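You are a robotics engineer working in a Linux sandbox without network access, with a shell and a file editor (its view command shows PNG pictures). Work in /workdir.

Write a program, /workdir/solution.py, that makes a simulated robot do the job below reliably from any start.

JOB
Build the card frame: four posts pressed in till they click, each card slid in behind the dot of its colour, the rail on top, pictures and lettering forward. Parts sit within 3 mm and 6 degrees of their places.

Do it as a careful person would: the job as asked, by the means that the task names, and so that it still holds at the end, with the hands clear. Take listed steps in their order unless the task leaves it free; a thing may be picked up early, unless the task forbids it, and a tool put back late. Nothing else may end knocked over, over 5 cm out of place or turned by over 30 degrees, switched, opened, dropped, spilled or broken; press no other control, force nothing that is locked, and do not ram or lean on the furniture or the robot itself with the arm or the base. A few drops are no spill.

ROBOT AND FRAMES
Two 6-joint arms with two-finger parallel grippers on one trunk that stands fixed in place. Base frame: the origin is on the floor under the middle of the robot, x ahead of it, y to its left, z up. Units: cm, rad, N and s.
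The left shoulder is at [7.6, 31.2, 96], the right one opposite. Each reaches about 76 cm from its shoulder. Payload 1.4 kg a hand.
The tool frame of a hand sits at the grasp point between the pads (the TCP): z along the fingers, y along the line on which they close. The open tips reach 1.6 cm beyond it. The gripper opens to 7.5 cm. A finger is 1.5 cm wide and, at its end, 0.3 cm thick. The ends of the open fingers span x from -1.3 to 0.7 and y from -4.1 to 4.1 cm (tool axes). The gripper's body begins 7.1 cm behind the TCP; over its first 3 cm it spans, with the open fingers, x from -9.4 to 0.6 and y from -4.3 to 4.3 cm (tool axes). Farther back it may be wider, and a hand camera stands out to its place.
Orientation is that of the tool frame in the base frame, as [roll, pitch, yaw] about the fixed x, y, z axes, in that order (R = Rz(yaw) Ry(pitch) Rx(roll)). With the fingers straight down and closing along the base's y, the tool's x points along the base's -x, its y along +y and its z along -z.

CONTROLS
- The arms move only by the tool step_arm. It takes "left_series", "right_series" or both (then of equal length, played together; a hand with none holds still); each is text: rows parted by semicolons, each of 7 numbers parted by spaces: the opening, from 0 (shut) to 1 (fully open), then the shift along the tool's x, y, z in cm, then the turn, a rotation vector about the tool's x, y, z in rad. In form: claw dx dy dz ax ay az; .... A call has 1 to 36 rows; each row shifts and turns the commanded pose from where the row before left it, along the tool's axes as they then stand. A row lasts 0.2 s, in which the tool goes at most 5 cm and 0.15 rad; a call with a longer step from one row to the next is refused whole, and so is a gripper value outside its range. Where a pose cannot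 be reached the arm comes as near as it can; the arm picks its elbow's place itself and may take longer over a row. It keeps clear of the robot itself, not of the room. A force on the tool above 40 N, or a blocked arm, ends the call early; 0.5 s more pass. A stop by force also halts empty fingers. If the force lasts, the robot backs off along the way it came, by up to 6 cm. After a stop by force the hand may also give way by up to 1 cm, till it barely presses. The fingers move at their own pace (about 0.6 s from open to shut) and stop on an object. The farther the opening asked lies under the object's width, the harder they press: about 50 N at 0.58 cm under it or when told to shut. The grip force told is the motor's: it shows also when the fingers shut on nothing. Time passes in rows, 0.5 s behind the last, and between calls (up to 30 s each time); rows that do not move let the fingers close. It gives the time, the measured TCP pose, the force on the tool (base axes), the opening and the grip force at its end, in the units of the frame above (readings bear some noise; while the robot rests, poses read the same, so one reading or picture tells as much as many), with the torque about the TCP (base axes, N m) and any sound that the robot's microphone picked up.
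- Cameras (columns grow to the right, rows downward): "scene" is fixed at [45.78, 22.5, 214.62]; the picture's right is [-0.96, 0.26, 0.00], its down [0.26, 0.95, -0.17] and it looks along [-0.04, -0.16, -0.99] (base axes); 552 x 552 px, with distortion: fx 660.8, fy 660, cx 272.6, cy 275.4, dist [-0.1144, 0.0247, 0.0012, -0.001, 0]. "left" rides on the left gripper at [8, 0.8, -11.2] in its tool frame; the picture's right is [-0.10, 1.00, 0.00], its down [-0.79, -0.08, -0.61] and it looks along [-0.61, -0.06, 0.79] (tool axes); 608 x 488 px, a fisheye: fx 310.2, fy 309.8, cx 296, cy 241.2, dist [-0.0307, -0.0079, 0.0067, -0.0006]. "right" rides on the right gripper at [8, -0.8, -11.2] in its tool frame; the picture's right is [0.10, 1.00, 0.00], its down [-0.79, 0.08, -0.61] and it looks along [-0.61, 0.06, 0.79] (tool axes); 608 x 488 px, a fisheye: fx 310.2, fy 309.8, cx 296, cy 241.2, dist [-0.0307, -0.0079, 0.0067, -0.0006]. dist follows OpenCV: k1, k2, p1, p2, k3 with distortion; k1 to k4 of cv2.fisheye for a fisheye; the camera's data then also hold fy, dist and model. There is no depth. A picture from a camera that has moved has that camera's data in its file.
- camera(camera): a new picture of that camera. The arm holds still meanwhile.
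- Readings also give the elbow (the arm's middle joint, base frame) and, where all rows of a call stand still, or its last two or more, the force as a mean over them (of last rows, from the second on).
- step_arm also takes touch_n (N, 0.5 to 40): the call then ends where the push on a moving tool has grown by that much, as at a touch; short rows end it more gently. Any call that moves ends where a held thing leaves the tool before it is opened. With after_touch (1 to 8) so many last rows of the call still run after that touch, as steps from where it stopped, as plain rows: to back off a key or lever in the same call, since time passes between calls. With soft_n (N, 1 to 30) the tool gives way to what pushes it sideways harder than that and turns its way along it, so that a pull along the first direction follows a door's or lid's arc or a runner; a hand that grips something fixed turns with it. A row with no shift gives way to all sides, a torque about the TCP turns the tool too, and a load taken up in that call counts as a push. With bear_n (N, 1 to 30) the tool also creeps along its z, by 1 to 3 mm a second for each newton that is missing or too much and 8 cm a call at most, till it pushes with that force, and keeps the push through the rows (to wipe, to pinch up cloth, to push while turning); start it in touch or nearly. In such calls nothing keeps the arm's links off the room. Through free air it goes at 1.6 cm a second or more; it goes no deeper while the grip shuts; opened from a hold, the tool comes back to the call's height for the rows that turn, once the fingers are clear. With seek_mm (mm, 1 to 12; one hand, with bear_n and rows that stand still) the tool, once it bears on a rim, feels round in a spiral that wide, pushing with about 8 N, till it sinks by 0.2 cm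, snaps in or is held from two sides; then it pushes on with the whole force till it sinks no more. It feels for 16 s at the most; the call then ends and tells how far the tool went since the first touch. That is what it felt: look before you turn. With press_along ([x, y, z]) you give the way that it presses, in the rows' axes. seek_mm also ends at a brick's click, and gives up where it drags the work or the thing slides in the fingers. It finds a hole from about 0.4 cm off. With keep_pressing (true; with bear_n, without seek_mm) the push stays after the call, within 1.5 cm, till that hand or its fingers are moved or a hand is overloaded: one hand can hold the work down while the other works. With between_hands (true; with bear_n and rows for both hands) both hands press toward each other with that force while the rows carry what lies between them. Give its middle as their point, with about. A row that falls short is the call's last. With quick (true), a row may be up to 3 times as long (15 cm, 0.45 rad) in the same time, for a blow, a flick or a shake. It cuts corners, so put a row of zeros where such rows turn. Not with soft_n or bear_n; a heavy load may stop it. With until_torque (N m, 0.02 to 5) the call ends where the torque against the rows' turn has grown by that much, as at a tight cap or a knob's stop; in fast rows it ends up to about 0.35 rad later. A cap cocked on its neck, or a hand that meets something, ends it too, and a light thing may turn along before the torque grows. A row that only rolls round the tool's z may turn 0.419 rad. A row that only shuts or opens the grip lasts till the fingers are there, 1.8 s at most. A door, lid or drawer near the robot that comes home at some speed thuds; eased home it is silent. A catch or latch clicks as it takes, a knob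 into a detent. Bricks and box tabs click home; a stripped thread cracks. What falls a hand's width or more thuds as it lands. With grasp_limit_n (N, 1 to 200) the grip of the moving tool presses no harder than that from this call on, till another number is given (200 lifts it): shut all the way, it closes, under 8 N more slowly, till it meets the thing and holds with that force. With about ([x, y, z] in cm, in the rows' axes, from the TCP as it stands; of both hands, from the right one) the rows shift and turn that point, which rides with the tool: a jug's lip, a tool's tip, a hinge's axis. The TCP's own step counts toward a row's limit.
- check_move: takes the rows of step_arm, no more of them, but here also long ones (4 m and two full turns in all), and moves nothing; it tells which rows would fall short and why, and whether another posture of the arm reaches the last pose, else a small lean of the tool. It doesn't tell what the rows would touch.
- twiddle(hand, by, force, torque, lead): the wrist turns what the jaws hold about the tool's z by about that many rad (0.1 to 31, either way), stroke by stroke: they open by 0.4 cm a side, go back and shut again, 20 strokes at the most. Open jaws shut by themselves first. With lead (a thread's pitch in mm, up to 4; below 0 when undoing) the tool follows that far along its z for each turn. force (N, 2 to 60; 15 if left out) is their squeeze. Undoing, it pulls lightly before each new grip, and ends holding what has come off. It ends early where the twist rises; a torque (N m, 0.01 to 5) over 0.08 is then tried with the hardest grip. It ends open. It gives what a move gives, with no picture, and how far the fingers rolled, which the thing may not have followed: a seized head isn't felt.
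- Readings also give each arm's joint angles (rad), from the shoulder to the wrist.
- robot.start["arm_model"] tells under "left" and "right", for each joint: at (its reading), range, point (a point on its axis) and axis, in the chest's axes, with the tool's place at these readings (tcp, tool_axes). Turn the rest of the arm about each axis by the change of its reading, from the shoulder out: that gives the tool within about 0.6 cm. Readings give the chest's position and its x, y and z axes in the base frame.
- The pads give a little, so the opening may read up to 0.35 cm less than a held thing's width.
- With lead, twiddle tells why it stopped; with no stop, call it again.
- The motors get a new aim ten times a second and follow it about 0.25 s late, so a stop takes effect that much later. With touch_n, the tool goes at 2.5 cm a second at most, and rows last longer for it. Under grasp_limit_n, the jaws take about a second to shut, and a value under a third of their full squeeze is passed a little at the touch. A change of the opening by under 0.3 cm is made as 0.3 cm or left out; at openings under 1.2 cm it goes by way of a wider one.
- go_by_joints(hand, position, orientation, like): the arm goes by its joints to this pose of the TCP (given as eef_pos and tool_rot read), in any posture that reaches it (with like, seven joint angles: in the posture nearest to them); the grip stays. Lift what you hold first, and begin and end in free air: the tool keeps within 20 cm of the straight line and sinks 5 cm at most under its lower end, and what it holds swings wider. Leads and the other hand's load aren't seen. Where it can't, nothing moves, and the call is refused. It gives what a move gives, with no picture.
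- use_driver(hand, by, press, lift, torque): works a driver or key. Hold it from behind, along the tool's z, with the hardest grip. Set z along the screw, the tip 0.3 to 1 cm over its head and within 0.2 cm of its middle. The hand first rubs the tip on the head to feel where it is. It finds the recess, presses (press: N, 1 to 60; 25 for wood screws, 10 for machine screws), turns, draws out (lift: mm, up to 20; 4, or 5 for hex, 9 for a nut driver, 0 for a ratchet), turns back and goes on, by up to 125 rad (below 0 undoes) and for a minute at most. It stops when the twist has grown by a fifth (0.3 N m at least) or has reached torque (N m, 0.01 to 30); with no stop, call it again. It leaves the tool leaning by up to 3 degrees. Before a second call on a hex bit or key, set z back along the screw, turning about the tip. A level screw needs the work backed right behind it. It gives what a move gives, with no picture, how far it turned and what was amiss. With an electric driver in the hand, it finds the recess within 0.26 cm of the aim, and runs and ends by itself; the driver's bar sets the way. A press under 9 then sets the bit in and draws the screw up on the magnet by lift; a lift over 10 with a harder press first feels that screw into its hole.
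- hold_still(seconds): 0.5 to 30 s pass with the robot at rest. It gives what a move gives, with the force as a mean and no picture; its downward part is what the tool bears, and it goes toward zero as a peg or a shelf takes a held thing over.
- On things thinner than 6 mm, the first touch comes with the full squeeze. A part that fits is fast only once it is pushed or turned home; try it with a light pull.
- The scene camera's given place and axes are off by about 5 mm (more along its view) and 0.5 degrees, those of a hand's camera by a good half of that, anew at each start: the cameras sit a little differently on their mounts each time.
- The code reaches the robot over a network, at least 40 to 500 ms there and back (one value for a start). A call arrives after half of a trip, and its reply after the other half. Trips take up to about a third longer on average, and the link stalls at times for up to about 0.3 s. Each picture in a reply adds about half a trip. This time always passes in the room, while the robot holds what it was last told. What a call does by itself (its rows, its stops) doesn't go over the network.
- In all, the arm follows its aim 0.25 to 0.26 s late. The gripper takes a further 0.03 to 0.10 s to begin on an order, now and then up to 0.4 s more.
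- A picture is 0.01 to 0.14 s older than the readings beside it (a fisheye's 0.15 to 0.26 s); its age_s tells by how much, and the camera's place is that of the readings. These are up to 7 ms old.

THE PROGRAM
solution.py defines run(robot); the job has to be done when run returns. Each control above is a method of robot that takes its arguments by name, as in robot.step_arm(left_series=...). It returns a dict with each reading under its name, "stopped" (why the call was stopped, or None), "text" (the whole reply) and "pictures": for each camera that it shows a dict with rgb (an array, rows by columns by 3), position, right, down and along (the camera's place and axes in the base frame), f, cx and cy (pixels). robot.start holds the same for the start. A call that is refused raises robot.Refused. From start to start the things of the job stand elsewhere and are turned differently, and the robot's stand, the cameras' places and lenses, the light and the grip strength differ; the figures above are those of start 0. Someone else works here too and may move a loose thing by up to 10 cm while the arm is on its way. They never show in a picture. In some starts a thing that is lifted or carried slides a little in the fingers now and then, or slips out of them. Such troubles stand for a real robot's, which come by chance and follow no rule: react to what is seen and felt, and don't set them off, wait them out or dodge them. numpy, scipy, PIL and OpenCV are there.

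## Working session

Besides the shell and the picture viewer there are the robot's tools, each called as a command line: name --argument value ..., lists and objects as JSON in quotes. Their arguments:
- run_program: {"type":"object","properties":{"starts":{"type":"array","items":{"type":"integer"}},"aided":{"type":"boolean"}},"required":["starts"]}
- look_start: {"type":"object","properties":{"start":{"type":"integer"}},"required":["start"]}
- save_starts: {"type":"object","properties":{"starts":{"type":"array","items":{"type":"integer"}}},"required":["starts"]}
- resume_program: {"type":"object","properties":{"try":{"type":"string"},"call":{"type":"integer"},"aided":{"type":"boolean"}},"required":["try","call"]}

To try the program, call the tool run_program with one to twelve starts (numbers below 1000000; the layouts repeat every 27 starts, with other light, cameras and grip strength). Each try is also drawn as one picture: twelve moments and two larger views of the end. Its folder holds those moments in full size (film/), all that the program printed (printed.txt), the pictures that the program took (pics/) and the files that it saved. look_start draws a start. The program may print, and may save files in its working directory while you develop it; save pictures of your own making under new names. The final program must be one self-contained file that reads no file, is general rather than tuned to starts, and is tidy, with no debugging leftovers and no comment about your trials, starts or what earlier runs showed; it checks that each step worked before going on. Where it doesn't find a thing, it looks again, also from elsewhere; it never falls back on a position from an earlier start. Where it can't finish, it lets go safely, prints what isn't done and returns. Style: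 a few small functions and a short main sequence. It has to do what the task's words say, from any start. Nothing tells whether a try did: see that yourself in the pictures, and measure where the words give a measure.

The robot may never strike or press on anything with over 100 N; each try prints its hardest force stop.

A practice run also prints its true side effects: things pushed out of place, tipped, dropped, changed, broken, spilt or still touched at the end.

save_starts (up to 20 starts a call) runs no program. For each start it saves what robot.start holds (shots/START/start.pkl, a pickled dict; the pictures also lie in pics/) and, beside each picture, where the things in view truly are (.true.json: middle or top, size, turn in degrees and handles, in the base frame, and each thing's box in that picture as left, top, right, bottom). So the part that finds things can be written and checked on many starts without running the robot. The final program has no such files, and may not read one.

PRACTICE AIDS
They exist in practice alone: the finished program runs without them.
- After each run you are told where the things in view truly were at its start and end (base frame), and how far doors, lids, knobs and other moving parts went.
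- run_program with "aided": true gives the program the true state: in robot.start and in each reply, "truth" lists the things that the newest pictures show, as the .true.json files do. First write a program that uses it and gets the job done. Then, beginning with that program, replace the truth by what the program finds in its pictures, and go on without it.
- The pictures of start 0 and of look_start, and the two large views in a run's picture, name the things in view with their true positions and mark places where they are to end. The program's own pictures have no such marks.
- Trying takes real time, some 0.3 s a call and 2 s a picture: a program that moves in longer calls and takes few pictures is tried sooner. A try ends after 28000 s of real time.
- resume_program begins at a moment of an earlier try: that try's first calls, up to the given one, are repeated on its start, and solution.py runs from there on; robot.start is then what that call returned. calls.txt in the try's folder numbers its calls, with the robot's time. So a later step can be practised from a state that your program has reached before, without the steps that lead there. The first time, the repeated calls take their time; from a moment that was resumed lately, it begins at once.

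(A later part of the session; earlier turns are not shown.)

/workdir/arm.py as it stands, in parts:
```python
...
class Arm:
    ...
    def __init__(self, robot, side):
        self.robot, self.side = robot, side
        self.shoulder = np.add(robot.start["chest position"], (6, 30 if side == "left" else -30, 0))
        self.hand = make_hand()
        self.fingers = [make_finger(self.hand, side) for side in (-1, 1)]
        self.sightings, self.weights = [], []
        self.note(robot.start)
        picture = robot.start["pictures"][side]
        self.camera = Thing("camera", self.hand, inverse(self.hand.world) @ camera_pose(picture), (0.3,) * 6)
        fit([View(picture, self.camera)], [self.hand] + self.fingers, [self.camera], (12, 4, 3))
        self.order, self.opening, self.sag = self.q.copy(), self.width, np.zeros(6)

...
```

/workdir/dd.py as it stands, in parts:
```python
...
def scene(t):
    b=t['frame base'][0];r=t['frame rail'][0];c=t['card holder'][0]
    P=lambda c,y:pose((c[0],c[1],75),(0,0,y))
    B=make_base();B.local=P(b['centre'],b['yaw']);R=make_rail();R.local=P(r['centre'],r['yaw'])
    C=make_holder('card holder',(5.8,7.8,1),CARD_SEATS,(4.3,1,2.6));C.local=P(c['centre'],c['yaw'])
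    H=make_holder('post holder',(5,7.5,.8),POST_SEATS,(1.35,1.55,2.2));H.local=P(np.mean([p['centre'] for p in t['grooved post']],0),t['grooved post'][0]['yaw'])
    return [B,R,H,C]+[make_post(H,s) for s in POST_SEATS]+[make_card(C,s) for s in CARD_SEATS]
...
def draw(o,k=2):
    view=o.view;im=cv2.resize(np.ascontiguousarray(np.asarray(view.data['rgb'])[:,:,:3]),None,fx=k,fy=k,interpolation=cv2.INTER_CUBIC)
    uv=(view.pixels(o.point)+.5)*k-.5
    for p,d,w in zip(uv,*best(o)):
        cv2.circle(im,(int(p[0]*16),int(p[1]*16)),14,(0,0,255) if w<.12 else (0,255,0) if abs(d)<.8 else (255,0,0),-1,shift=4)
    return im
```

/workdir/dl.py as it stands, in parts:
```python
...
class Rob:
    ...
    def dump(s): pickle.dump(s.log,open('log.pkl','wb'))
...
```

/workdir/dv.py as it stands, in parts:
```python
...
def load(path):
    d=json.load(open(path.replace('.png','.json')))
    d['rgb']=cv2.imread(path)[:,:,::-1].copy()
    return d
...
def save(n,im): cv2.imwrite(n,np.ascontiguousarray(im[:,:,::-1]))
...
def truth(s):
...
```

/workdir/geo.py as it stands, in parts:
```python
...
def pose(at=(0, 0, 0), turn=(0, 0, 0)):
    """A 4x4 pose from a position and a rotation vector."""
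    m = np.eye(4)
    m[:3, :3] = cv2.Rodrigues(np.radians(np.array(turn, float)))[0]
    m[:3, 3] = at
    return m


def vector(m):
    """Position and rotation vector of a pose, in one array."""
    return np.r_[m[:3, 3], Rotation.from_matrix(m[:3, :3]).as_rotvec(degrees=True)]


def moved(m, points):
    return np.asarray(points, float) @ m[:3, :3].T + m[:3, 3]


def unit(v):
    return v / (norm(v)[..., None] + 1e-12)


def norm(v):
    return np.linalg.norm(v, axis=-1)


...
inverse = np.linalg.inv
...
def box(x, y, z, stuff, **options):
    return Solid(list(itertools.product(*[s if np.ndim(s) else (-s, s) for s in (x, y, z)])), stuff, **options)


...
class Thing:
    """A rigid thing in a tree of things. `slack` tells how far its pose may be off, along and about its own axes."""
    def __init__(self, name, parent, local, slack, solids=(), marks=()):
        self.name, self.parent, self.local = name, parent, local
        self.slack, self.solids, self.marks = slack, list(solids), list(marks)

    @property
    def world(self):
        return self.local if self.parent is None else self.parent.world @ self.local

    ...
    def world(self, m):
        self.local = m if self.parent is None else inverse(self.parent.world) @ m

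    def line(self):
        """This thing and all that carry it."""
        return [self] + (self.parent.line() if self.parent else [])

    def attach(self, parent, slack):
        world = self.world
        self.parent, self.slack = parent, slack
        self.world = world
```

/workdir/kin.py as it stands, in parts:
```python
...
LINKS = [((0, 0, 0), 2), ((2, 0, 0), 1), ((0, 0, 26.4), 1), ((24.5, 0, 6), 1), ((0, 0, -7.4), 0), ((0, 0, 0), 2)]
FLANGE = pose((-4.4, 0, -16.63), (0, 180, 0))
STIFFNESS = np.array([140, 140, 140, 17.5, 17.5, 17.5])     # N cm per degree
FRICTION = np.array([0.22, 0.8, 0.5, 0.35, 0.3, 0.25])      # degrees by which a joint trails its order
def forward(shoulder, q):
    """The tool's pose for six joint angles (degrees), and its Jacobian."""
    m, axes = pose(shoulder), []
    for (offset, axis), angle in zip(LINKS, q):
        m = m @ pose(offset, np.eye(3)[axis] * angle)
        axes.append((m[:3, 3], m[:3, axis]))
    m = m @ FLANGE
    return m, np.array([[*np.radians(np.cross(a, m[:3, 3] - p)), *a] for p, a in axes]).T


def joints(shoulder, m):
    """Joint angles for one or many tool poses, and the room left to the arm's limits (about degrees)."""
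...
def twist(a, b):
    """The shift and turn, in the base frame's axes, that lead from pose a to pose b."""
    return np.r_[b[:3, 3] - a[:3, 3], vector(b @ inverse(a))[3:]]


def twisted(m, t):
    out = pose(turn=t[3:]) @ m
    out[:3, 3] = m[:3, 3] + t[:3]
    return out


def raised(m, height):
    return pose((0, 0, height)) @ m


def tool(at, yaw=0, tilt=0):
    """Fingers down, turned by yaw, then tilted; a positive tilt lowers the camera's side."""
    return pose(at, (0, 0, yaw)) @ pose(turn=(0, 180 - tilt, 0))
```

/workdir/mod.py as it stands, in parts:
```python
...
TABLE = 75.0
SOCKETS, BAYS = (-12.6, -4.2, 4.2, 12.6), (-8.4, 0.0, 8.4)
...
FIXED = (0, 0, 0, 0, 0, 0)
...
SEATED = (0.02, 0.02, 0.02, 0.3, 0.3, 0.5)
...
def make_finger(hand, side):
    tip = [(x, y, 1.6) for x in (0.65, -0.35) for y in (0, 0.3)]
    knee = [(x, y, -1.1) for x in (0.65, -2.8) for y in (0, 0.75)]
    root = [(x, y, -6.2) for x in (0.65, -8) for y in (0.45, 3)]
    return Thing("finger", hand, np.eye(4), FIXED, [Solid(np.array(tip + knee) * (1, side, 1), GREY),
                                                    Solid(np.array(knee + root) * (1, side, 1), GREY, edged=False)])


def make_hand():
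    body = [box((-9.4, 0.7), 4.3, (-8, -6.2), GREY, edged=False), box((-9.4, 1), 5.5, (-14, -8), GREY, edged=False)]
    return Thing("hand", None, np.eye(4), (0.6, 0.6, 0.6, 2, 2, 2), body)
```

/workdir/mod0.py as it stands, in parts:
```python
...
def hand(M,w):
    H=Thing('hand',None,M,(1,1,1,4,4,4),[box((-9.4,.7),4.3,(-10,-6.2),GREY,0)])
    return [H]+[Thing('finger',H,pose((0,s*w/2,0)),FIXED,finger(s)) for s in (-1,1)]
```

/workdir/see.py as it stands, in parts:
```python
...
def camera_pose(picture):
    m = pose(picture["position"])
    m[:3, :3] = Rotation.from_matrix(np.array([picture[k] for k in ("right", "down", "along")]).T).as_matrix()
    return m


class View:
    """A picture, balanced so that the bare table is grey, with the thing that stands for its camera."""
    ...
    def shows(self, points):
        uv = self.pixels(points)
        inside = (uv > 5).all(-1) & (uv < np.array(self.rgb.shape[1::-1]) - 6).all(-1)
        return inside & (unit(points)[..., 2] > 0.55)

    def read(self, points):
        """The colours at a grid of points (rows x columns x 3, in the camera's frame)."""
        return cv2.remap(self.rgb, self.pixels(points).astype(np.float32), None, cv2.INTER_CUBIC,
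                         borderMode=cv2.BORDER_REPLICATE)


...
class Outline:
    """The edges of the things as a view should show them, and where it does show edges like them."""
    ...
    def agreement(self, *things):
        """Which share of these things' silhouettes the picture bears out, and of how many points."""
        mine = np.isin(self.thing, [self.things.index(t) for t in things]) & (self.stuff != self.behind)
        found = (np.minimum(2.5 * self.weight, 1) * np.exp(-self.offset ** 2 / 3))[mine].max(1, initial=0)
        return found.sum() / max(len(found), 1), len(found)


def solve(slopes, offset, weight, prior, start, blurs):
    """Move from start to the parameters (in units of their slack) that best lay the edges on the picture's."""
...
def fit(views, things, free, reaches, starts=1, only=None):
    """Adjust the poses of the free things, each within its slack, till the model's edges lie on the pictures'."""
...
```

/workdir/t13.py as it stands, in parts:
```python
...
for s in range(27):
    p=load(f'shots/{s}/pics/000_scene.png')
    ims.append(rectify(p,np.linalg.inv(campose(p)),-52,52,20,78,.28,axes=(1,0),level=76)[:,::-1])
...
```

```bash
cd /workdir && cat > plan.py <<'E'
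from kin import *
from mod import *

# ---------------------------------------------------------------- grasps

FINGER = np.array([(x, y, z) for xs, y, z in (((0.65, -0.35), 0.3, 1.6), ((0.65, -1.6), 0.5, 0.2), ((0.65, -1.1, -2.9), 0.75, -1.2),
                                              ((0.65, -2.5, -5.6), 1.7, -3.5), ((0.65, -3, -6, -9.4), 2.5, -5.2)) for x in xs])
BODY = np.vstack([np.mgrid[-9.4:1:5j, -4.6:4.6:5j, -7:-6].reshape(3, -1).T, np.mgrid[-9.4:1:5j, -5.5:5.5:5j, -14:-9:2j].reshape(3, -1).T,
                  np.mgrid[4:9.5:4j, -2.3:2.3:4j, -12.5:-9.5:2j].reshape(3, -1).T])


def clearance(poses, points, things):
    """For each pose, how far these points of it stay from the table and the things."""
    at = np.einsum("...ij,pj->...pi", poses[..., :3, :3], points) + poses[..., None, :3, 3]
    gap = at[..., 2] - TABLE
    for thing in things:
        corners = np.vstack([s.corners for s in thing.solids])
        low, high = corners.min(0), corners.max(0)
        gap = np.minimum(gap, (abs(moved(inverse(thing.world), at) - (low + high) / 2) - (high - low) / 2).max(-1))
    return gap.min(-1)


def free_room(poses, width, things):
    fingers = np.vstack([(FINGER * (1, t, 1) + (0, width / 2, 0)) * (1, side, 1) for side in (-1, 1) for t in (0, 1)])
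    return np.minimum(clearance(poses, fingers, things) + 0.7, clearance(poses, BODY, things))
E
cat > t19.py <<'E'
from dd import *
from plan import *
SH={'L':np.array((6,30,96)),'R':np.array((6,-30,96))}
def choose(G,cost,picks,places,things,width,arms='LR'):
    best=(1e9,)
    for a in arms:
        P=np.array(picks+places)[:,None]@G[None]
        room=joints(SH[a],P)[1].min(0)
        ok=np.nonzero(room>-20)[0]
        if not len(ok): continue
        clear=free_room(P[:,ok],width,things).min(0)
        c=cost[ok]+20*np.maximum(6-room[ok],0)+100*np.maximum(1-clear,0)
        i=c.argmin()
        if c[i]<best[0]: best=(c[i],a,ok[i],room[ok[i]],clear[i])
    return best
PG=[(y,t) for y in (0,90,180,270) for t in range(-25,76,5)]
GP=np.array([tool((0,0,9),y,t) for y,t in PG]);CP=np.array([abs(t-15) for y,t in PG])
CG=[(y,t,x,z) for y in (0,180) for t in range(-25,41,5) for x in (-1,0,1) for z in (9.2,8)]
GC=np.array([tool((x,0,z),y,t) for y,t,x,z in CG]);CC=np.array([abs(t-15)+abs(x) for y,t,x,z in CG])
RG=[(y,t,x) for y in (0,180) for t in range(-25,51,5) for x in np.arange(-10,10.1,2)]
GR=np.array([tool((x,0,1.9),y,t) for y,t,x in RG]);CR=np.array([abs(t-15)+3*abs(x) for y,t,x in RG])
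if __name__=='__main__':
  for s in range(27):
    T=scene(dv.truth(s));B,R,H,C=T[:4];P=T[4:8];K=T[8:]
    out='%2d'%s
    for x in SOCKETS:
        goal=B.world@pose((x,0,2.2))
        r=[(choose(GP,CP,[p.world,raised(p.world,4)],[goal,raised(goal,3)],[t for t in T if t is not p],3.5),p) for p in P]
        b,p=min(r,key=lambda r:r[0][0])
        if b[0]>1e8: out+=' ------';continue
        P.remove(p);p.attach(B,SEATED);p.world=goal
        out+=' %s%3d%s'%(b[1],PG[b[2]][1],'!%-2d'%b[3] if b[3]<4 or b[4]<.7 else '   ')
    out+=' |'
    for k,x in zip(K,(8.4,0,-8.4)):
        goal=B.world@pose((x,0,2.2))
        b=choose(GC,CC,[k.world,raised(k.world,3)],[goal,raised(goal,11.2)],[t for t in T if t is not k],2.5)
        if b[0]>1e8: out+=' ------';continue
        k.attach(B,SEATED);k.world=goal
        out+=' %s%3d%s'%(b[1],CG[b[2]][1],'!%-2d'%b[3] if b[3]<4 or b[4]<.7 else '   ')
    goal=B.world@pose((0,0,12.6))
    b=choose(GR,CR,[R.world],[goal,raised(goal,2)],[t for t in T if t is not R],4.5)
    out+=' | %s %s %d %.1f'%(b[1],RG[b[2]][1:],b[3],b[4]) if b[0]<1e8 else ' | --'
    print(out.replace('np.float64',''))
E
time python3 t19.py
```

```text
 0 L 55!0  L 40!1  L 30    L 15    | R-25!-10 R-25!-5 R 20!-9 | R (-25, (2.0)) 1 1.0
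 1 L 15    L 15    L 15    L 25    | R 15    R 35    R 40!0  | L (15, (0.0)) 15 0.9
 2 L 15    L 15    L 15    L 35    | R 35    R 40!4  R-20!-10 | L (15, (0.0)) 10 0.9
 3 L 15    L 15    L 20    L 35    | R 40    R 40!0  R-20!-17 | L (25, (0.0)) 6 0.9
 4 L 15    L 15    L 30    L 55    | R 15    R 25    R 35!2  | R (15, (0.0)) 6 0.9
 5 L 20    L 30    L 40    L 60    | R 30    R 35!1  R 40!-4 | R (35, (0.0)) 8 0.9
 6 L 20    L 30    L 40    L 60    | R 40    R-25!1  R-25!-7 | R (40, (0.0)) 7 1.0
 7 L 15    R 15    R 35    R 50    | R 15    R 10    R 10    | R (15, (0.0)) 23 0.9
 8 L 15    L 15    L 20    L 40    | R 15    R 30    R 40!4  | L (15, (-2.0)) 7 0.9
 9 L 25    L 40    L 55    L 75!2  | R-25!-9 R-25!-12 R-25!-18 | L (50, (-6.0)) 6 0.3
10 L 15    L 15    L 15    L 25    | R 35    L 35    L 40!-9 | L (15, (0.0)) 10 0.9
11 R 20    R 30    R 45    R 50    | R 15    R 20    R 30    | R (15, (0.0)) 12 0.9
12 L 55    L 40    L 25    L 15    | R-25!-8 R-25!0  R-25!3  | R (-25, (2.0)) 4 1.0
13 L 15    R 25    R 40    L 75    | R 15    R 20    R 35    | R (15, (0.0)) 10 0.9
14 L 20    L 25    L 30    L 45    | R 30    R 40!4  R 40!-9 | R (40, (0.0)) 9 1.0
15 L 15    L 30    L 55    L 75!0  | R 25!-11 R-20!-8 R-15!-11 | L (40, (-2.0)) 7 1.0
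16 L 40!-6 L 25!-4 L 15!3  L  0    | R-25!-16 R-25!-11 R 40!-10 | R (-25, (0.0)) -4 1.0
17 L 20    R 30    R 45    R 75    | R 25    R 25    R-20    | R (15, (0.0)) 7 0.9
18 L 15    L 15    L 20    L 35    | R 15    R 25    R 40!5  | L (15, (-2.0)) 7 0.9
19 L 20    L 30    L 45    L 65    | R 35    R-25    R-25!-3 | R (35, (0.0)) 7 0.9
20 R 15!-3 L-25!-3 L-20!0  L-15!-1 | R 35    R 15    R 15    | R (-15, (-10.0)) 4 1.0
21 L 15    R 15    R 35    R 50    | R 15    R 15    R 15    | R (15, (0.0)) 28 0.9
22 L 15    L 20    L 35    L 55    | R 20    R 35    R 40!1  | R (25, (0.0)) 6 0.9
23 L 35    L 35    L 45    L 55    | R-25!0  R-25!-12 ------ | R (45, (8.0)) 6 1.0
24 R 15    L 30    R 35    R 50    | R 15    R 15    R 15    | R (15, (0.0)) 28 0.9
25 L 55!2  L 40    L 25    L 15    | R-25!-11 R-20!-8 R 30!-11 | R (-25, (4.0)) -2 1.0
26 L 25    L 50    L 75!2  R 30!-14 | R 10!-14 R 20!-12 R-15!-10 | L (45, (-2.0)) 6 1.0
real	0m14.453s
user	0m13.936s
sys	0m0.290s
```

```bash
cd /workdir && cat > t20.py <<'E'
from t19 import *
import itertools,sys
def outline(t,n=1.5):
    c=np.vstack([s.corners for s in t.solids]);lo,hi=c.min(0),c.max(0)
    xs=np.linspace(lo[0],hi[0],16);ys=np.linspace(lo[1],hi[1],4)
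    return np.array([(x,y,0.5) for x in xs for y in ys if x in (lo[0],hi[0]) or y in (lo[1],hi[1])])
def gap(poses,pts,things):
    at=np.einsum("...ij,pj->...pi", poses[..., :3, :3], pts) + poses[..., None, :3, 3]
    g=np.full(at.shape[:-1],9.)
    for thing in things:
        c=np.vstack([s.corners for s in thing.solids]);low,high=c.min(0),c.max(0)
        g=np.minimum(g,(abs(moved(inverse(thing.world), at) - (low + high) / 2) - (high - low) / 2)[...,:2].max(-1))
    return g.min(-1)
def price(G,cost,picks,places,Bs,B,T,part,width):
    out=[]
    P=np.array(picks)[:,None]@G;Q=np.array(places)[:,None]@G
    c=cost+100*np.maximum(.85-np.minimum(free_room(P,width,[t for t in T if t is not part]).min(0),free_room(B.world@Q,width,[t for t in T if B in t.line()]).min(0)),0)
    for a in 'LR':
        ca=c+20*np.maximum(6-joints(SH[a],P)[1].min(0),0)
        ok=ca<=max(ca.min(),100)
        out.append((ca[ok]+20*np.maximum(6-joints(SH[a],Bs[:,None,None]@Q[:,ok])[1].min(1),0)).min(1))
    return np.min(out,0)
for s in range(27):
    T=scene(dv.truth(s));B,R,H,C=T[:4];P=T[4:8];K=T[8:]
    D=np.array([d for d in itertools.product(range(-16,3,2),range(-10,11,2),range(-30,31,6))])
    Bs=np.array([twisted(B.world,np.array([x,y,0,0,0,a])) for x,y,a in D]);pts=outline(B)
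    near=min(moved(t.world,outline(t))[:,0].min() for t in T[:4]);xs=np.einsum('nj,pj->np',Bs[:,0,:3],pts)+Bs[:,0,3:]
    ok=(gap(Bs,pts,[H,C])>1)&(xs.min(1)>near-1)&(xs.max(1)<moved(B.world,pts)[:,0].max()+1)|(abs(D).sum(1)==0)
    D,Bs=D[ok],Bs[ok];rail=(gap(Bs,pts,[R])>1)|(abs(D).sum(1)==0)
    pp=[]
    for x in SOCKETS:
        g=pose((x,0,2.2));pp.append(np.min([price(GP,CP,[p.world,raised(p.world,3)],[g,raised(g,2.5)],Bs,B,T,p,3.5) for p in P],0))
    for p,x in zip(P,SOCKETS): p.parent=B;p.local=pose((x,0,2.2))
    cc=[]
    for k,x in zip(K,(8.4,0,-8.4)):
        g=pose((x,0,2.2));cc.append(price(GC,CC,[k.world,raised(k.world,2.5)],[g,raised(g,11)],Bs,B,T,k,2.5));T.remove(k)
    g=pose((0,0,12.6));rr=price(GR,CR,[R.world],[g,raised(g,2)],Bs,B,[t for t in T if t is not B],R,4.5)
    o='%2d'%s;mv=.5*norm(D*(1,1,.2))
    for c,m in ((pp,rail),(cc,rail),(cc,rail|True)):
        c=np.max(c,0);i=np.where(m,c+mv,1e9).argmin();o+=' | %-14s %4.0f'%(D[i],c[i])
    print(o,'rail %.0f'%rr[i])
E
time python3 t20.py
```

```text
 0 | [-6  2  0]       30 | [-6 -2 -6]      100 | [-12  -2  -6]    10 rail 72
 1 | [-2  0 -6]        0 | [ -2  -4 -12]    37 | [-10  -4   6]     6 rail 0
 2 | [ -2   2 -12]     0 | [-6 -2  6]      105 | [-12  -2   0]    15 rail 0
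 3 | [-4  6  6]        0 | [-4  0 12]      346 | [-10  -4   0]    74 rail 0
 4 | [-6  4 -6]       10 | [-6 -4  0]        1 | [-6 -2 18]        0 rail 0
 5 | [ -4   4 -12]    15 | [-8 -2  0]       16 | [-14  -2   6]     0 rail 0
 6 | [ -4   0 -12]    25 | [-8 -4  0]       16 | [-12  -4   6]     1 rail 0
 7 | [0 0 0]           0 | [0 0 0]           5 | [-4  0 18]        0 rail 0
 8 | [-2  4 -6]        5 | [-4  0  0]       28 | [-10   0   6]     6 rail 0
 9 | [ -4   2 -18]    30 | [ -4  -2 -18]  1099 | [-6 -2 24]      738 rail 20
10 | [0 4 0]           5 | [-2 -4  0]      294 | [-12  -6   0]    11 rail 0
11 | [0 0 0]           5 | [-2 -2  0]        5 | [-4  0  0]        0 rail 0
12 | [-6  6  0]       15 | [-4 -2  6]      113 | [-12  -2  -6]    10 rail 79
13 | [0 0 0]          10 | [-4 -2 12]        0 | [-4 -2 12]        0 rail 0
14 | [-2  4  0]       15 | [-4 -4 18]      164 | [-10  -4  12]    16 rail 0
15 | [  0   8 -24]    20 | [ -4   0 -12]   344 | [-12  -4  -6]    32 rail 0
16 | [ -2   4 -24]    40 | [ -6  -6 -12]    73 | [ -8  -4 -18]    36 rail 110
17 | [0 0 0]          10 | [-4  2 12]       16 | [-6  0 12]        0 rail 0
18 | [0 4 0]          10 | [-2 -4  0]       16 | [-8 -4  6]        1 rail 0
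19 | [0 8 0]          30 | [ 0 -4  0]      194 | [-6 -4  6]       15 rail 0
20 | [-2  0 30]       82 | [-6 -2 12]        0 | [-6 -2  0]        0 rail 61
21 | [0 0 0]           0 | [0 0 0]           0 | [0 0 0]           0 rail 0
22 | [ -4   4 -12]    15 | [-6 -6  0]        5 | [-8 -4 12]        0 rail 0
23 | [-2  2 -6]       25 | [-6 -4  6]      520 | [-12  -2  18]   341 rail 10
24 | [0 0 0]           0 | [0 0 0]           0 | [0 0 0]           0 rail 0
25 | [ -6   2 -24]    30 | [ -6  -4 -18]    28 | [-10  -8   0]     0 rail 0
26 | [  0   0 -12]    25 | [ -8  -4 -12]    59 | [-10  -4   0]     5 rail 0
real	0m24.296s
user	0m23.167s
sys	0m0.702s
```

```bash
cd /workdir && cat > t21.py <<'E'
from dd import *
ims=[]
for s in range(27):
    p=dv.load(f'shots/{s}/pics/000_scene.png');cam=Thing('cam',None,camera_pose(p),FIXED);v=View(p,cam)
    X=np.stack(np.meshgrid(np.arange(80,10,-.4),np.arange(85,-75,-.4),[75],indexing='ij'),-1)[:,:,0]
    Xc=moved(inverse(cam.world),X);im=v.read(Xc)*v.shows(Xc)[...,None]
    im=np.clip(im*170,0,255).astype(np.uint8);cv2.putText(im,str(s),(5,20),0,.7,(255,255,0),2);ims.append(im)
    print(np.round(p['position']),end=' ')
ims.append(im*0)
dv.save('v/a.png',np.vstack([np.hstack(ims[i:i+4]) for i in range(0,28,4)]))
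E
python3 t21.py
```

```text
[ 46.  22. 215.] [ 31.  11. 185.] [ 60.   9. 174.] [ 20.  -7. 184.] [ 33.  25. 209.] [ 52.  -5. 178.] [ 39.  -3. 183.] [ 18.  -9. 217.] [ 62.   5. 207.] [ 45.  27. 179.] [ 35. -20. 180.] [ 17. -32. 179.] [ 48.  23. 171.] [ 26.  -8. 221.] [ 15. -26. 179.] [ 50.  -2. 173.] [ 36.  -1. 182.] [ 61.  13. 205.] [ 48.  29. 179.] [ 50.  27. 180.] [ 43. -21. 178.] [ 59.  -8. 207.] [ 47.  16. 207.] [ 55. -19. 177.] [ 28. -12. 220.] [ 44.  -1. 181.] [ 56.  25. 178.] 
```

View /workdir/v/a.png

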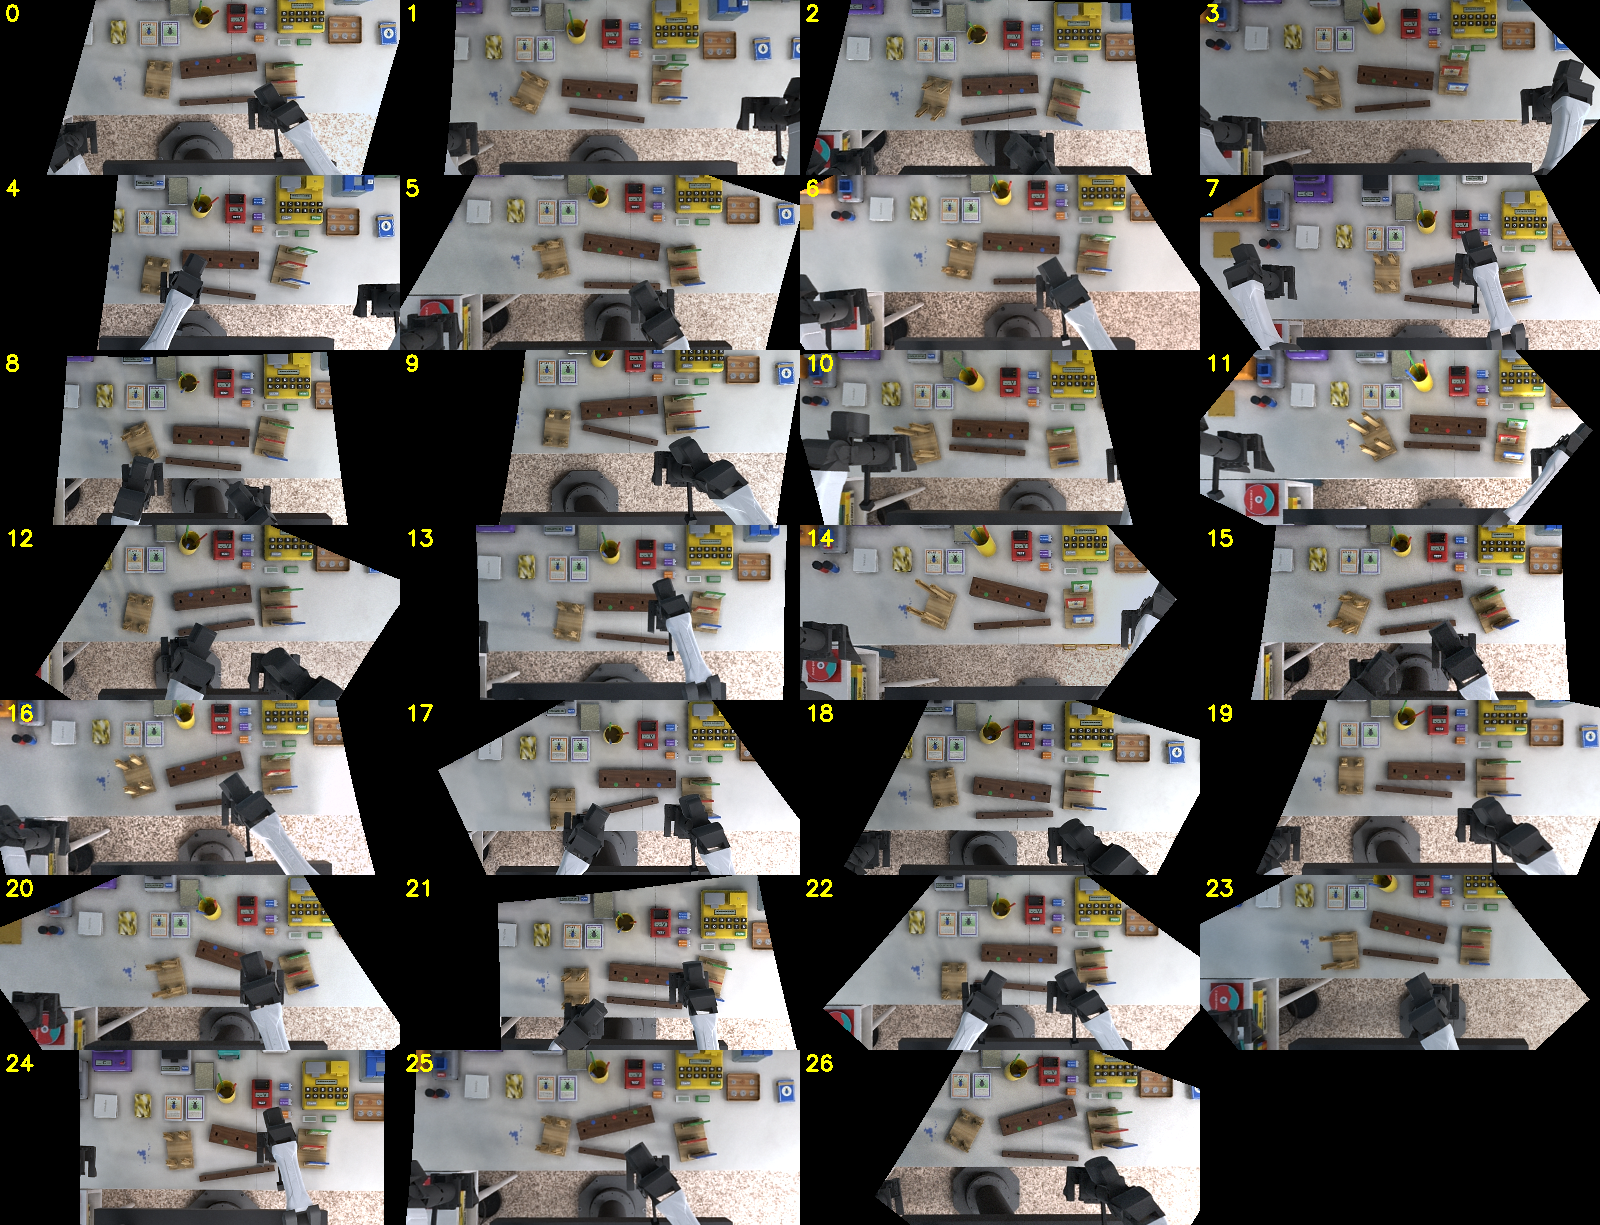

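```bash
cd /workdir && cp arm.py arm0.py && python3 - <<'E'
import re
s=open('geo.py').read()
s=s.replace('''    """A 4x4 pose from a position and a rotation vector."""
    m = np.eye(4)
    m[:3, :3] = cv2.Rodrigues(np.radians(np.array(turn, float)))[0]
    m[:3, 3] = at
    return m
''','''    """A 4x4 pose from a position and a rotation vector; many of them from arrays of these."""
    at, turn = np.broadcast_arrays(at, np.radians(turn))
    m = np.zeros(at.shape[:-1] + (4, 4))
    m[..., :3, :3] = Rotation.from_rotvec(turn.reshape(-1, 3).copy()).as_matrix().reshape(at.shape + (3,))
    m[..., :3, 3], m[..., 3, 3] = at, 1
    return m
''')
s=s.replace('''    return np.asarray(points, float) @ m[:3, :3].T + m[:3, 3]
''','''    """The points as one pose, or each of many poses, places them."""
    shift = m[:3, 3] if m.ndim == 2 else m[..., None, :3, 3]
    return np.asarray(points, float) @ np.swapaxes(m[..., :3, :3], -1, -2) + shift
''')
s=s.replace('''        self.slack, self.solids, self.marks = slack, list(solids), list(marks)
''','''        self.slack, self.solids, self.marks = slack, list(solids), list(marks)
        corners = np.vstack([s.corners for s in solids] or [np.zeros(3)])
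        self.low, self.high = corners.min(0), corners.max(0)
''')
s+='''
    def skin(self):
        """Points all over the box that holds the thing."""
        grid = np.array(list(itertools.product(*[np.linspace(a, b, int((b - a) / 1.6) + 2) for a, b in zip(self.low, self.high)])))
        return grid[((grid == self.low) | (grid == self.high)).any(1)]

    def distance(self, points):
        """At least how far these points lie outside that box."""
        return (abs(moved(inverse(self.world), points) - (self.low + self.high) / 2) - (self.high - self.low) / 2).max(-1)
'''
open('geo.py','w').write(s)
s=open('kin.py').read()
s=s.replace('''    """The tool's pose for six joint angles (degrees), and its Jacobian."""
    m, axes = pose(shoulder), []
    for (offset, axis), angle in zip(LINKS, q):
        m = m @ pose(offset, np.eye(3)[axis] * angle)
        axes.append((m[:3, 3], m[:3, axis]))
    m = m @ FLANGE
    return m, np.array([[*np.radians(np.cross(a, m[:3, 3] - p)), *a] for p, a in axes]).T
''','''    """The tool's pose and the Jacobian for one or many sets of six joint angles."""
    m, points, axes = pose(shoulder), [], []
    for (offset, axis), angle in zip(LINKS, np.moveaxis(q, -1, 0)):
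        m = m @ pose(offset, np.multiply.outer(angle, np.eye(3)[axis]))
        points.append(m[..., :3, 3])
        axes.append(m[..., :3, axis])
    m = m @ FLANGE
    return m, np.moveaxis(np.concatenate([np.radians(np.cross(axes, m[..., :3, 3] - points)), axes], -1), 0, -1)
''')
open('kin.py','w').write(s)
E
cat > arm.py <<'E'
from kin import *
from see import *

# ---------------------------------------------------------------- arms


class Setback(Exception):
    """A step did not go as planned."""


def covariance(a, b):
    """How alike the readings' errors are in two sets of sightings (their ages, joint angles and Jacobians)."""
    apart = ((a[1][:, None] - b[1]) ** 2).sum(-1)[:, None, :, None]
    near, recent = np.exp(-apart / 5000), np.exp(-abs(a[0][:, None] - b[0])[:, None, :, None] / 2 - apart / 500)
    in_joints = np.einsum("aik,bjk->aibj", a[2], b[2]) * (2 + 0.3 * near + 0.04 * recent)
    in_room = np.diag([0.5, 0.5, 0.1, 0.1, 0.1, 0.2])[:, None] * (1 + 0.1 * near + 0.02 * recent)
    return (in_joints + in_room).reshape(6 * len(a[0]), -1)


class Arm:
    """One arm. Its `hand` is where the tool truly is: the readings, corrected by what its camera has shown."""

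    def __init__(self, robot, side):
        self.robot, self.side, self.outward = robot, side, 1 if side == "left" else -1
        self.shoulder = np.add(robot.start["chest position"], (6, 30 * self.outward, 0))
        self.hand, self.load, self.sightings = make_hand(), None, []
        self.fingers = [make_finger(self.hand, side) for side in (-1, 1)]
        self.note(robot.start)
        self.order, self.opening, self.sag = self.q.copy(), self.width, np.zeros(6)
        picture = robot.start["pictures"][side]
        self.camera = Thing("camera", self.hand, inverse(self.hand.world) @ camera_pose(picture), (0.3,) * 6)
        fit([View(picture, self.camera)], [self.hand] + self.fingers, [self.camera], (12, 4, 3))

    def note(self, reply):
        m = pose(reply[self.side + "_eef_pos"])
        m[:3, :3] = Rotation.from_euler("xyz", reply[self.side + "_tool_rot"]).as_matrix()
        self.q, self.width, self.text = joints(self.shoulder, m)[0], reply[self.side + "_grip_width"], reply["text"]
        self.force = np.array(reply[self.side + "_ft_force"])
        self.hand.world = twisted(m, self.error(self.q))
        for finger, side in zip(self.fingers, (-1, 1)):
            finger.local = pose((0, side * self.width / 2, 0))

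    def view(self):
        return View(self.robot.camera(camera=self.side)["pictures"][self.side], self.camera)

    def error(self, q):
        """How far the tool truly lies from where it is read, regressed on the sightings."""
        if not self.sightings:
            return np.zeros(6)
        return covariance((np.zeros(1), q[None], forward(self.shoulder, q[None])[1]), self.known) @ self.weights

    def learn(self):
        """Take the hand's present pose, as fitted to a picture, for a sighting."""
        self.sightings = [(self.q, twist(forward(self.shoulder, self.q)[0], self.hand.world))] + self.sightings[:50]
        qs, errors = map(np.array, zip(*self.sightings))
        self.known = (np.arange(len(qs)), qs, forward(self.shoulder, qs)[1])
        self.weights = np.linalg.solve(covariance(self.known, self.known) + 1e-5 * np.eye(errors.size), errors.ravel())

    def aim(self, goal):
        """The joint readings at which the tool will truly be at the goal."""
        q = joints(self.shoulder, goal)[0]
        for _ in range(3):
            q = joints(self.shoulder, twisted(goal, -self.error(q)))[0]
        return q

    def drive(self, orders, speed=4.0, **options):
        """Run through these joint orders, at most `speed` cm a row."""
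        path = [self.order]
        for order in orders:
            steps = forward(self.shoulder, np.linspace(path[-1], order, 4))[1] @ (order - path[-1])
            size = (norm(steps.reshape(-1, 2, 3)) / (speed, min(7, 3 * speed))).max()
            path += list(np.linspace(path[-1], order, int(size) + 2)[1:])
        poses = forward(self.shoulder, np.array(path))[0]
        steps = [vector(m) for m in inverse(poses[:-1]) @ poses[1:]]
        rows = [" ".join(f"{v:.5f}" for v in (self.opening / 7.5, *s[:3], *np.radians(s[3:]))) for s in steps]
        for i in range(0, len(rows), 36):
            reply = self.robot.step_arm(**{self.side + "_series": ";".join(rows[i:i + 36])}, **options)
            self.note(reply)
            if reply["stopped"] or "out of reach" in self.text:
                self.order = self.q.copy()
                raise Setback(f"the {self.side} arm was stopped ({reply['stopped'] or self.text.splitlines()[0]})")
        self.order = path[-1]

    def follow(self, qs, speed):
        """Lead the joints through these readings, ordering them ahead by their sag and friction."""
        lag, orders = self.order - self.q - self.sag, []
        for a, b in zip([self.q] + qs, qs):
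            lag = np.clip(lag + 4 * (b - a), -FRICTION, FRICTION)
            orders.append(b + self.sag + lag)
        self.drive(orders, speed)

    def move(self, goal, speed=2.0):
        """Go to the goal in a straight line."""
        start, way = self.hand.world, twist(self.hand.world, goal)
        count = int(norm(way[:3]) / 1.5 + norm(way[3:]) / 10) + 1
        self.follow([self.aim(twisted(start, way * s)) for s in np.linspace(0, 1, count + 1)[1:]], speed)

    def hover(self, goal, gain):
        """Back off and come down to the goal, so that each joint trails its order alike every time; learn the rest."""
        q = self.aim(goal)
        self.down = self.aim(raised(goal, -1)) - q
        lag = np.where(abs(self.down) > 0.1, np.sign(self.down), 1) * FRICTION
        order, back = q + self.sag + lag, 3.3 * lag + 0.5 * self.down
        self.drive([order - s * back for s in (1, 1, 0.75, 0.5, 0.25, 0.1, 0)])
        self.sag += gain * np.clip(q - self.q, -1.5, 1.5)

    def sink(self, depth, wiggle=0.0):
        """Go on down from a hover, circling with the wrist ever wider and back."""
        count = 30 if wiggle else 4
        s = np.linspace(0, 1, count + 1)[1:, None]
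        circle = np.cos(9 * np.pi * s) * np.eye(6)[3] + np.sin(9 * np.pi * s) * np.eye(6)[4]
        self.drive(list(self.order + depth * np.minimum(0.5 + s, 4 * s) / 1.5 * self.down + wiggle * np.minimum(s / 0.7, (1 - s) / 0.3) * circle))

    def grip(self, width, **options):
        self.opening = width
        self.drive([self.order] * 2, **options)

    def press(self, q, force, point):
        """Order the joints beyond q, so that `point` (in the tool's frame) pushes down with this force."""
        m, jacobian = forward(self.shoulder, q)
        push = np.array([0, 0, -force])
        wrench = np.r_[np.degrees(push), np.cross(m[:3, :3] @ point, push)]
        self.drive([q + self.sag + jacobian.T @ wrench / STIFFNESS], 1.0)
E
cat > plan.py <<'E'
from arm import *

# ---------------------------------------------------------------- planning

FINGER = np.array([(x, y, z) for xs, y, z in (((0.65, -0.35), 0.3, 1.6), ((0.65, -1.6), 0.5, 0.2),
                                              ((0.65, -1.1, -2.9), 0.75, -1.2), ((0.65, -2.5, -5.6), 1.7, -3.5),
                                              ((0.65, -3, -6, -9.4), 2.5, -5.2)) for x in xs])
BODY = np.hstack([np.mgrid[-9.4:1:6j, -4.6:4.6:6j, -7:-6].reshape(3, -1),
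                  np.mgrid[-9.4:1:5j, -5.5:5.5:5j, -14:-9:2j].reshape(3, -1),
                  np.mgrid[4:9.5:4j, -2.3:2.3:4j, -12.5:-9.5:2j].reshape(3, -1)]).T


def clearance(poses, points, things):
    """For each pose, how far these points of it stay from the table and the things."""
    at = moved(poses, points)
    return np.min([at[..., 2] - TABLE] + [t.distance(at) for t in things], 0).min(-1)


def fingers(opening):
    return np.vstack([(FINGER * (1, outer, 1) + (0, opening / 2, 0)) * (1, side, 1) for side in (-1, 1) for outer in (0, 1)])


def route(arm, goal, things):
    """Joint angles that lead the hand and its load to the goal, over the things."""
    points = [BODY, fingers(max(arm.opening, arm.width))] + ([moved(arm.load.local, arm.load.skin())] if arm.load else [])
    points, things = np.vstack(points), [t for t in things if t is not arm.load]
    ends, best = np.array([arm.hand.world, goal]), (np.inf, None)
    inward = unit((arm.shoulder - ends[:, :3, 3]) * (1, 1, 0))
    for up, pull in itertools.product((0, 4, 8, 12, 16, 20), (0, 5, 10, 16)):
        rise = np.maximum(ends[:, 2, 3].min() + up - ends[:, 2, 3], 0)[:, None] * (0, 0, 1)
        for early in (0.0, 0.5, 1.0) if pull and up else (1.0,):
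            first, second = pose(early * rise) @ ends, pose(rise + pull * inward) @ ends
            poses = np.array([ends[0], first[0], second[0], second[1], first[1], ends[1]])
            qs, room = joints(arm.shoulder, poses)
            price = up + pull + 20 * max(4 - room[1:-1].min(), 0)
            if price < best[0]:
                path = forward(arm.shoulder, np.vstack([np.linspace(a, b, int(abs(b - a).max() / 2.5) + 2) for a, b in zip(qs, qs[1:])]))[0]
                gaps = clearance(path, points, things)
                wanted = np.minimum(2, (gaps[[0, -1]] + 0.25 * norm(path[:, None, :3, 3] - ends[:, :3, 3])).min(1) - 0.1)
                best = min(best, (price + 60 * max((wanted - gaps).max(), 0), poses), key=lambda b: b[0])
    return [arm.aim(b) for a, b in zip(best[1], best[1][1:]) if not np.allclose(a, b)] or [arm.aim(goal)]
E
cat > ex.py <<'E'
"""experiment helpers"""
import sys,pickle,time
from plan import *
from dd import scene,draw,dv
def log(*a): print(*a,file=open('log.txt','a'),flush=True)
N=[0]
def look(A,things,free=(),reaches=(16,8),tag='',learn=True):
    v=A.view();before=A.hand.world;T=things+[A.hand]+A.fingers;held=A.load
    if held: fit([v],T,[held],(12,5),starts=8,only=held)
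    fit([v],T,[A.hand],reaches,starts=4);fit([v],T,[A.hand]+list(free)+([held] if held else []),(4,3))
    o=Outline(v,T,3)
    if learn: A.learn()
    N[0]+=1;dv.save('%02d_%s.jpg'%(N[0],tag),draw(o))
    pickle.dump((v.data,[(t.name,t.world) for t in things],A.hand.world,A.q,A.width,A.camera.local),open('%02d.pkl'%N[0],'wb'))
    log('look',N[0],tag,'%.2f %d'%o.agreement(*things),'held %.2f %d'%o.agreement(held) if held else '','jump',twist(before,A.hand.world).round(2))
def travel(A,goal,things): A.follow(route(A,goal,things),4)
def take(A,things,p,G,above,width,free):
    A.opening=width+2.2
    travel(A,raised(p.world@G,above),things);look(A,things,free,tag='near');A.hover(raised(p.world@G,above),1);log('miss',twist(raised(p.world@G,above),A.hand.world))
    A.move(p.world@G,1.5);look(A,things,free,tag='at');A.hover(p.world@G,1);log('miss',twist(p.world@G,A.hand.world))
    A.grip(0);log('width',A.width);look(A,things,free+[p],tag='shut');log('grasp dev',vector(inverse(G)@inverse(p.world)@A.hand.world))
    c=abs(G[:3,1]);p.attach(A.hand,np.r_[.12-.08*c,.3+1.7*c]);A.load=p
E
cat > solution.py <<'E'
import sys; sys.path.insert(0,'/workdir')
from ex import *
def run(robot):
    A=Arm(robot,'left');O=Arm(robot,'right');things=scene(dv.truth(5));B,R,H,C=things[:4];P=things[4:8]
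    travel(O,tool((28,-42,99),30,10),things);look(O,things,reaches=(36,16,6),tag='s')
    travel(A,tool((36,22,99),-10,10),things);look(A,things,reaches=(36,16,6),tag='s');look(A,things,things[:4],tag='s')
    p=P[0];sx=4.2;G=tool((0,-.1,8),90,42)
    take(A,things,p,G,5.5,1.7,[H])
    A.move(raised(A.hand.world,3),1)
    goal=lambda z,d=(0,0):B.world@pose((sx+d[0],d[1],2.2+z))@inverse(p.local)
    tipat=lambda:moved(inverse(B.world)@p.world,(0,0,-1.1))-(sx,0,2.2)
    travel(A,goal(3),things);look(A,things,[B],tag='over');log('in hand',vector(inverse(p.local)))
    for g in (1,.8,.5):
        A.hover(goal(1.5),g);look(A,things,[B],tag='hover');log('tip',tipat())
    for depth,wig in ((.9,0),(.9,1),(.9,2),(.9,3),(1.3,2),(1.3,3.5)):
        res=[]
        for d in ((0,0),(0,0),(.15,0),(-.15,0),(0,.15),(0,-.15),(.2,.2),(-.2,-.2)):
            A.hover(goal(1.5,d),0);A.hover(goal(1.5,d),.3);h=tipat();A.sink(depth,wig);t=tipat();log('  ',depth,wig,d,h,t,A.force)
            res.append(round(t[2],2))
            A.move(goal(1.6),1)
        look(A,things,[B],tag='in');log(depth,wig,np.array(res))
    for k in range(12):
        A.hover(goal(1.5),.5);A.sink(1,1.5)
        if tipat()[2]<-.3: break
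    tip=moved(p.local,(0,0,-1.1));A.move(goal(.1),.5)
    for F in (10,15,20,25,30):
        A.press(A.aim(goal(0)),F,tip);log(F,tipat(),A.force,'snap' in A.text)
        if 'snap' in A.text: break
    A.press(A.aim(goal(0)),0,tip)
    look(A,things,[B],tag='pressed');log('tip',tipat())
    B.attach(A.hand,FIXED);p.attach(B,SEATED);A.load=None
    for d in ((-3,0,0),(-4,0,0),(0,0,-15)):
        want=twisted(B.world,np.array([d[0],d[1],0,0,0,d[2]]));B.attach(A.hand,FIXED)
        A.move(want@inverse(B.local),.7);log(A.force,A.order-A.q)
        v=vector(B.world);B.attach(None,(1,1,0,0,0,4));B.local=pose((v[0],v[1],75),(0,0,v[5]));look(A,things,[B],tag='drag');log(vector(want),vector(B.world))
    A.grip(3.5);A.move(raised(A.hand.world,6));look(A,things,[p,B],tag='off');log('rel',vector(p.local))
E
python3 - <<'E'
import sys;sys.path.insert(0,'/workdir')
from ex import *
q=np.array([10,20,10,-40,5,20.]);m,J=forward((6,30,96),q);print(joints(np.array((6,30,96)),m),J.round(2));print(forward((6,30,96),np.array([q,q]))[1].shape)
E
```

```text
(array([ 10.,  20.,  10., -40.,   5.,  20.]), np.float64(38.00000000000051)) [[-0.11 -0.12 -0.54 -0.42 -0.05  0.04]
 [ 0.61 -0.02 -0.1  -0.07  0.29 -0.07]
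 [ 0.   -0.58 -0.42 -0.   -0.   -0.  ]
 [ 0.   -0.17 -0.17 -0.17  0.97 -0.16]
 [ 0.    0.98  0.98  0.98  0.17 -0.12]
 [ 1.    0.    0.    0.    0.17  0.98]]
(2, 6, 6)
```

run_program --starts '[5]' --aided true

```text
start 5: the program ran to its end; ended at 653 s after 238 calls; force stops 0; side effects: none; picture: runs/013_start5/film.png
truly, at the start (base frame, cm): frame base middle [52.2, -3.5, 76.1], turned -98.0 degrees; prize card middle [50.7, -28.6, 81.1], turned -83.0 degrees; prize card middle [44.4, -26.9, 81.1], turned -83.0 degrees; prize card middle [38.8, -30.0, 81.1], turned -83.0 degrees; frame rail middle [36.8, -3.8, 75.8], turned -92.0 degrees; grooved post middle [42.2, 25.0, 82.4], turned -78.0 degrees; grooved post middle [52.0, 27.1, 82.4], turned -78.0 degrees; grooved post middle [43.3, 19.5, 82.4], turned -78.0 degrees; grooved post middle [53.1, 21.6, 82.4], turned -78.0 degrees; card holder middle [44.6, -28.1, 76.3], turned -83.0 degrees; block battery middle [63.5, -18.5, 75.8], turned -90.0 degrees; plastic drawer tag middle [62.0, -28.0, 75.3], turned -90.0 degrees; battery tester test button middle [67.7, -9.0, 77.8], slid to -0.0 (shut 0.0, open 0.3); post holder middle [47.7, 23.3, 76.1], turned -78.0 degrees; block battery middle [68.5, -18.5, 75.8], turned -90.0 degrees; tag printer clear button middle [67.4, -28.2, 78.8], slid to -0.0 (shut 0.0, open 0.3)
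truly, at the end (base frame, cm): frame base middle [47.8, -2.9, 76.1], turned -109.0 degrees; prize card middle [50.7, -28.6, 81.1], turned -83.0 degrees; prize card middle [44.4, -26.9, 81.1], turned -83.0 degrees; prize card middle [38.8, -30.0, 81.1], turned -83.0 degrees; frame rail middle [36.8, -3.8, 75.8], turned -92.0 degrees; grooved post middle [46.5, -6.9, 82.5], turned -109.0 degrees; grooved post middle [52.0, 27.1, 82.4], turned -78.0 degrees; grooved post middle [43.3, 19.5, 82.4], turned -78.0 degrees; grooved post middle [53.1, 21.6, 82.4], turned -78.0 degrees; battery tester test button middle [67.7, -9.0, 77.8], slid to -0.0 (shut 0.0, open 0.3); block battery middle [63.5, -18.5, 75.8], turned -90.0 degrees; card holder middle [44.6, -28.1, 76.3], turned -83.0 degrees; colored pencil middle [69.0, 6.4, 83.3], turned 0.0 degrees; colored pencil middle [71.5, 2.1, 83.3], turned 0.0 degrees; block battery middle [68.5, -18.5, 75.8], turned -90.0 degrees; battery tester middle [71.5, -9.0, 76.7], turned -90.0 degrees
truly, parts that move: battery tester test button slides from 0 (shut) to 3 (open) mm: -0 at the start, -0 to -0 on the way, -0 at the end; tag printer clear button slides from 0 (shut) to 3 (open) mm: -0 at the start, -0 to -0 on the way, -0 at the end; tag printer print button slides from 0 (shut) to 3 (open) mm: -0 at the start, -0 to -0 on the way, -0 at the end
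```

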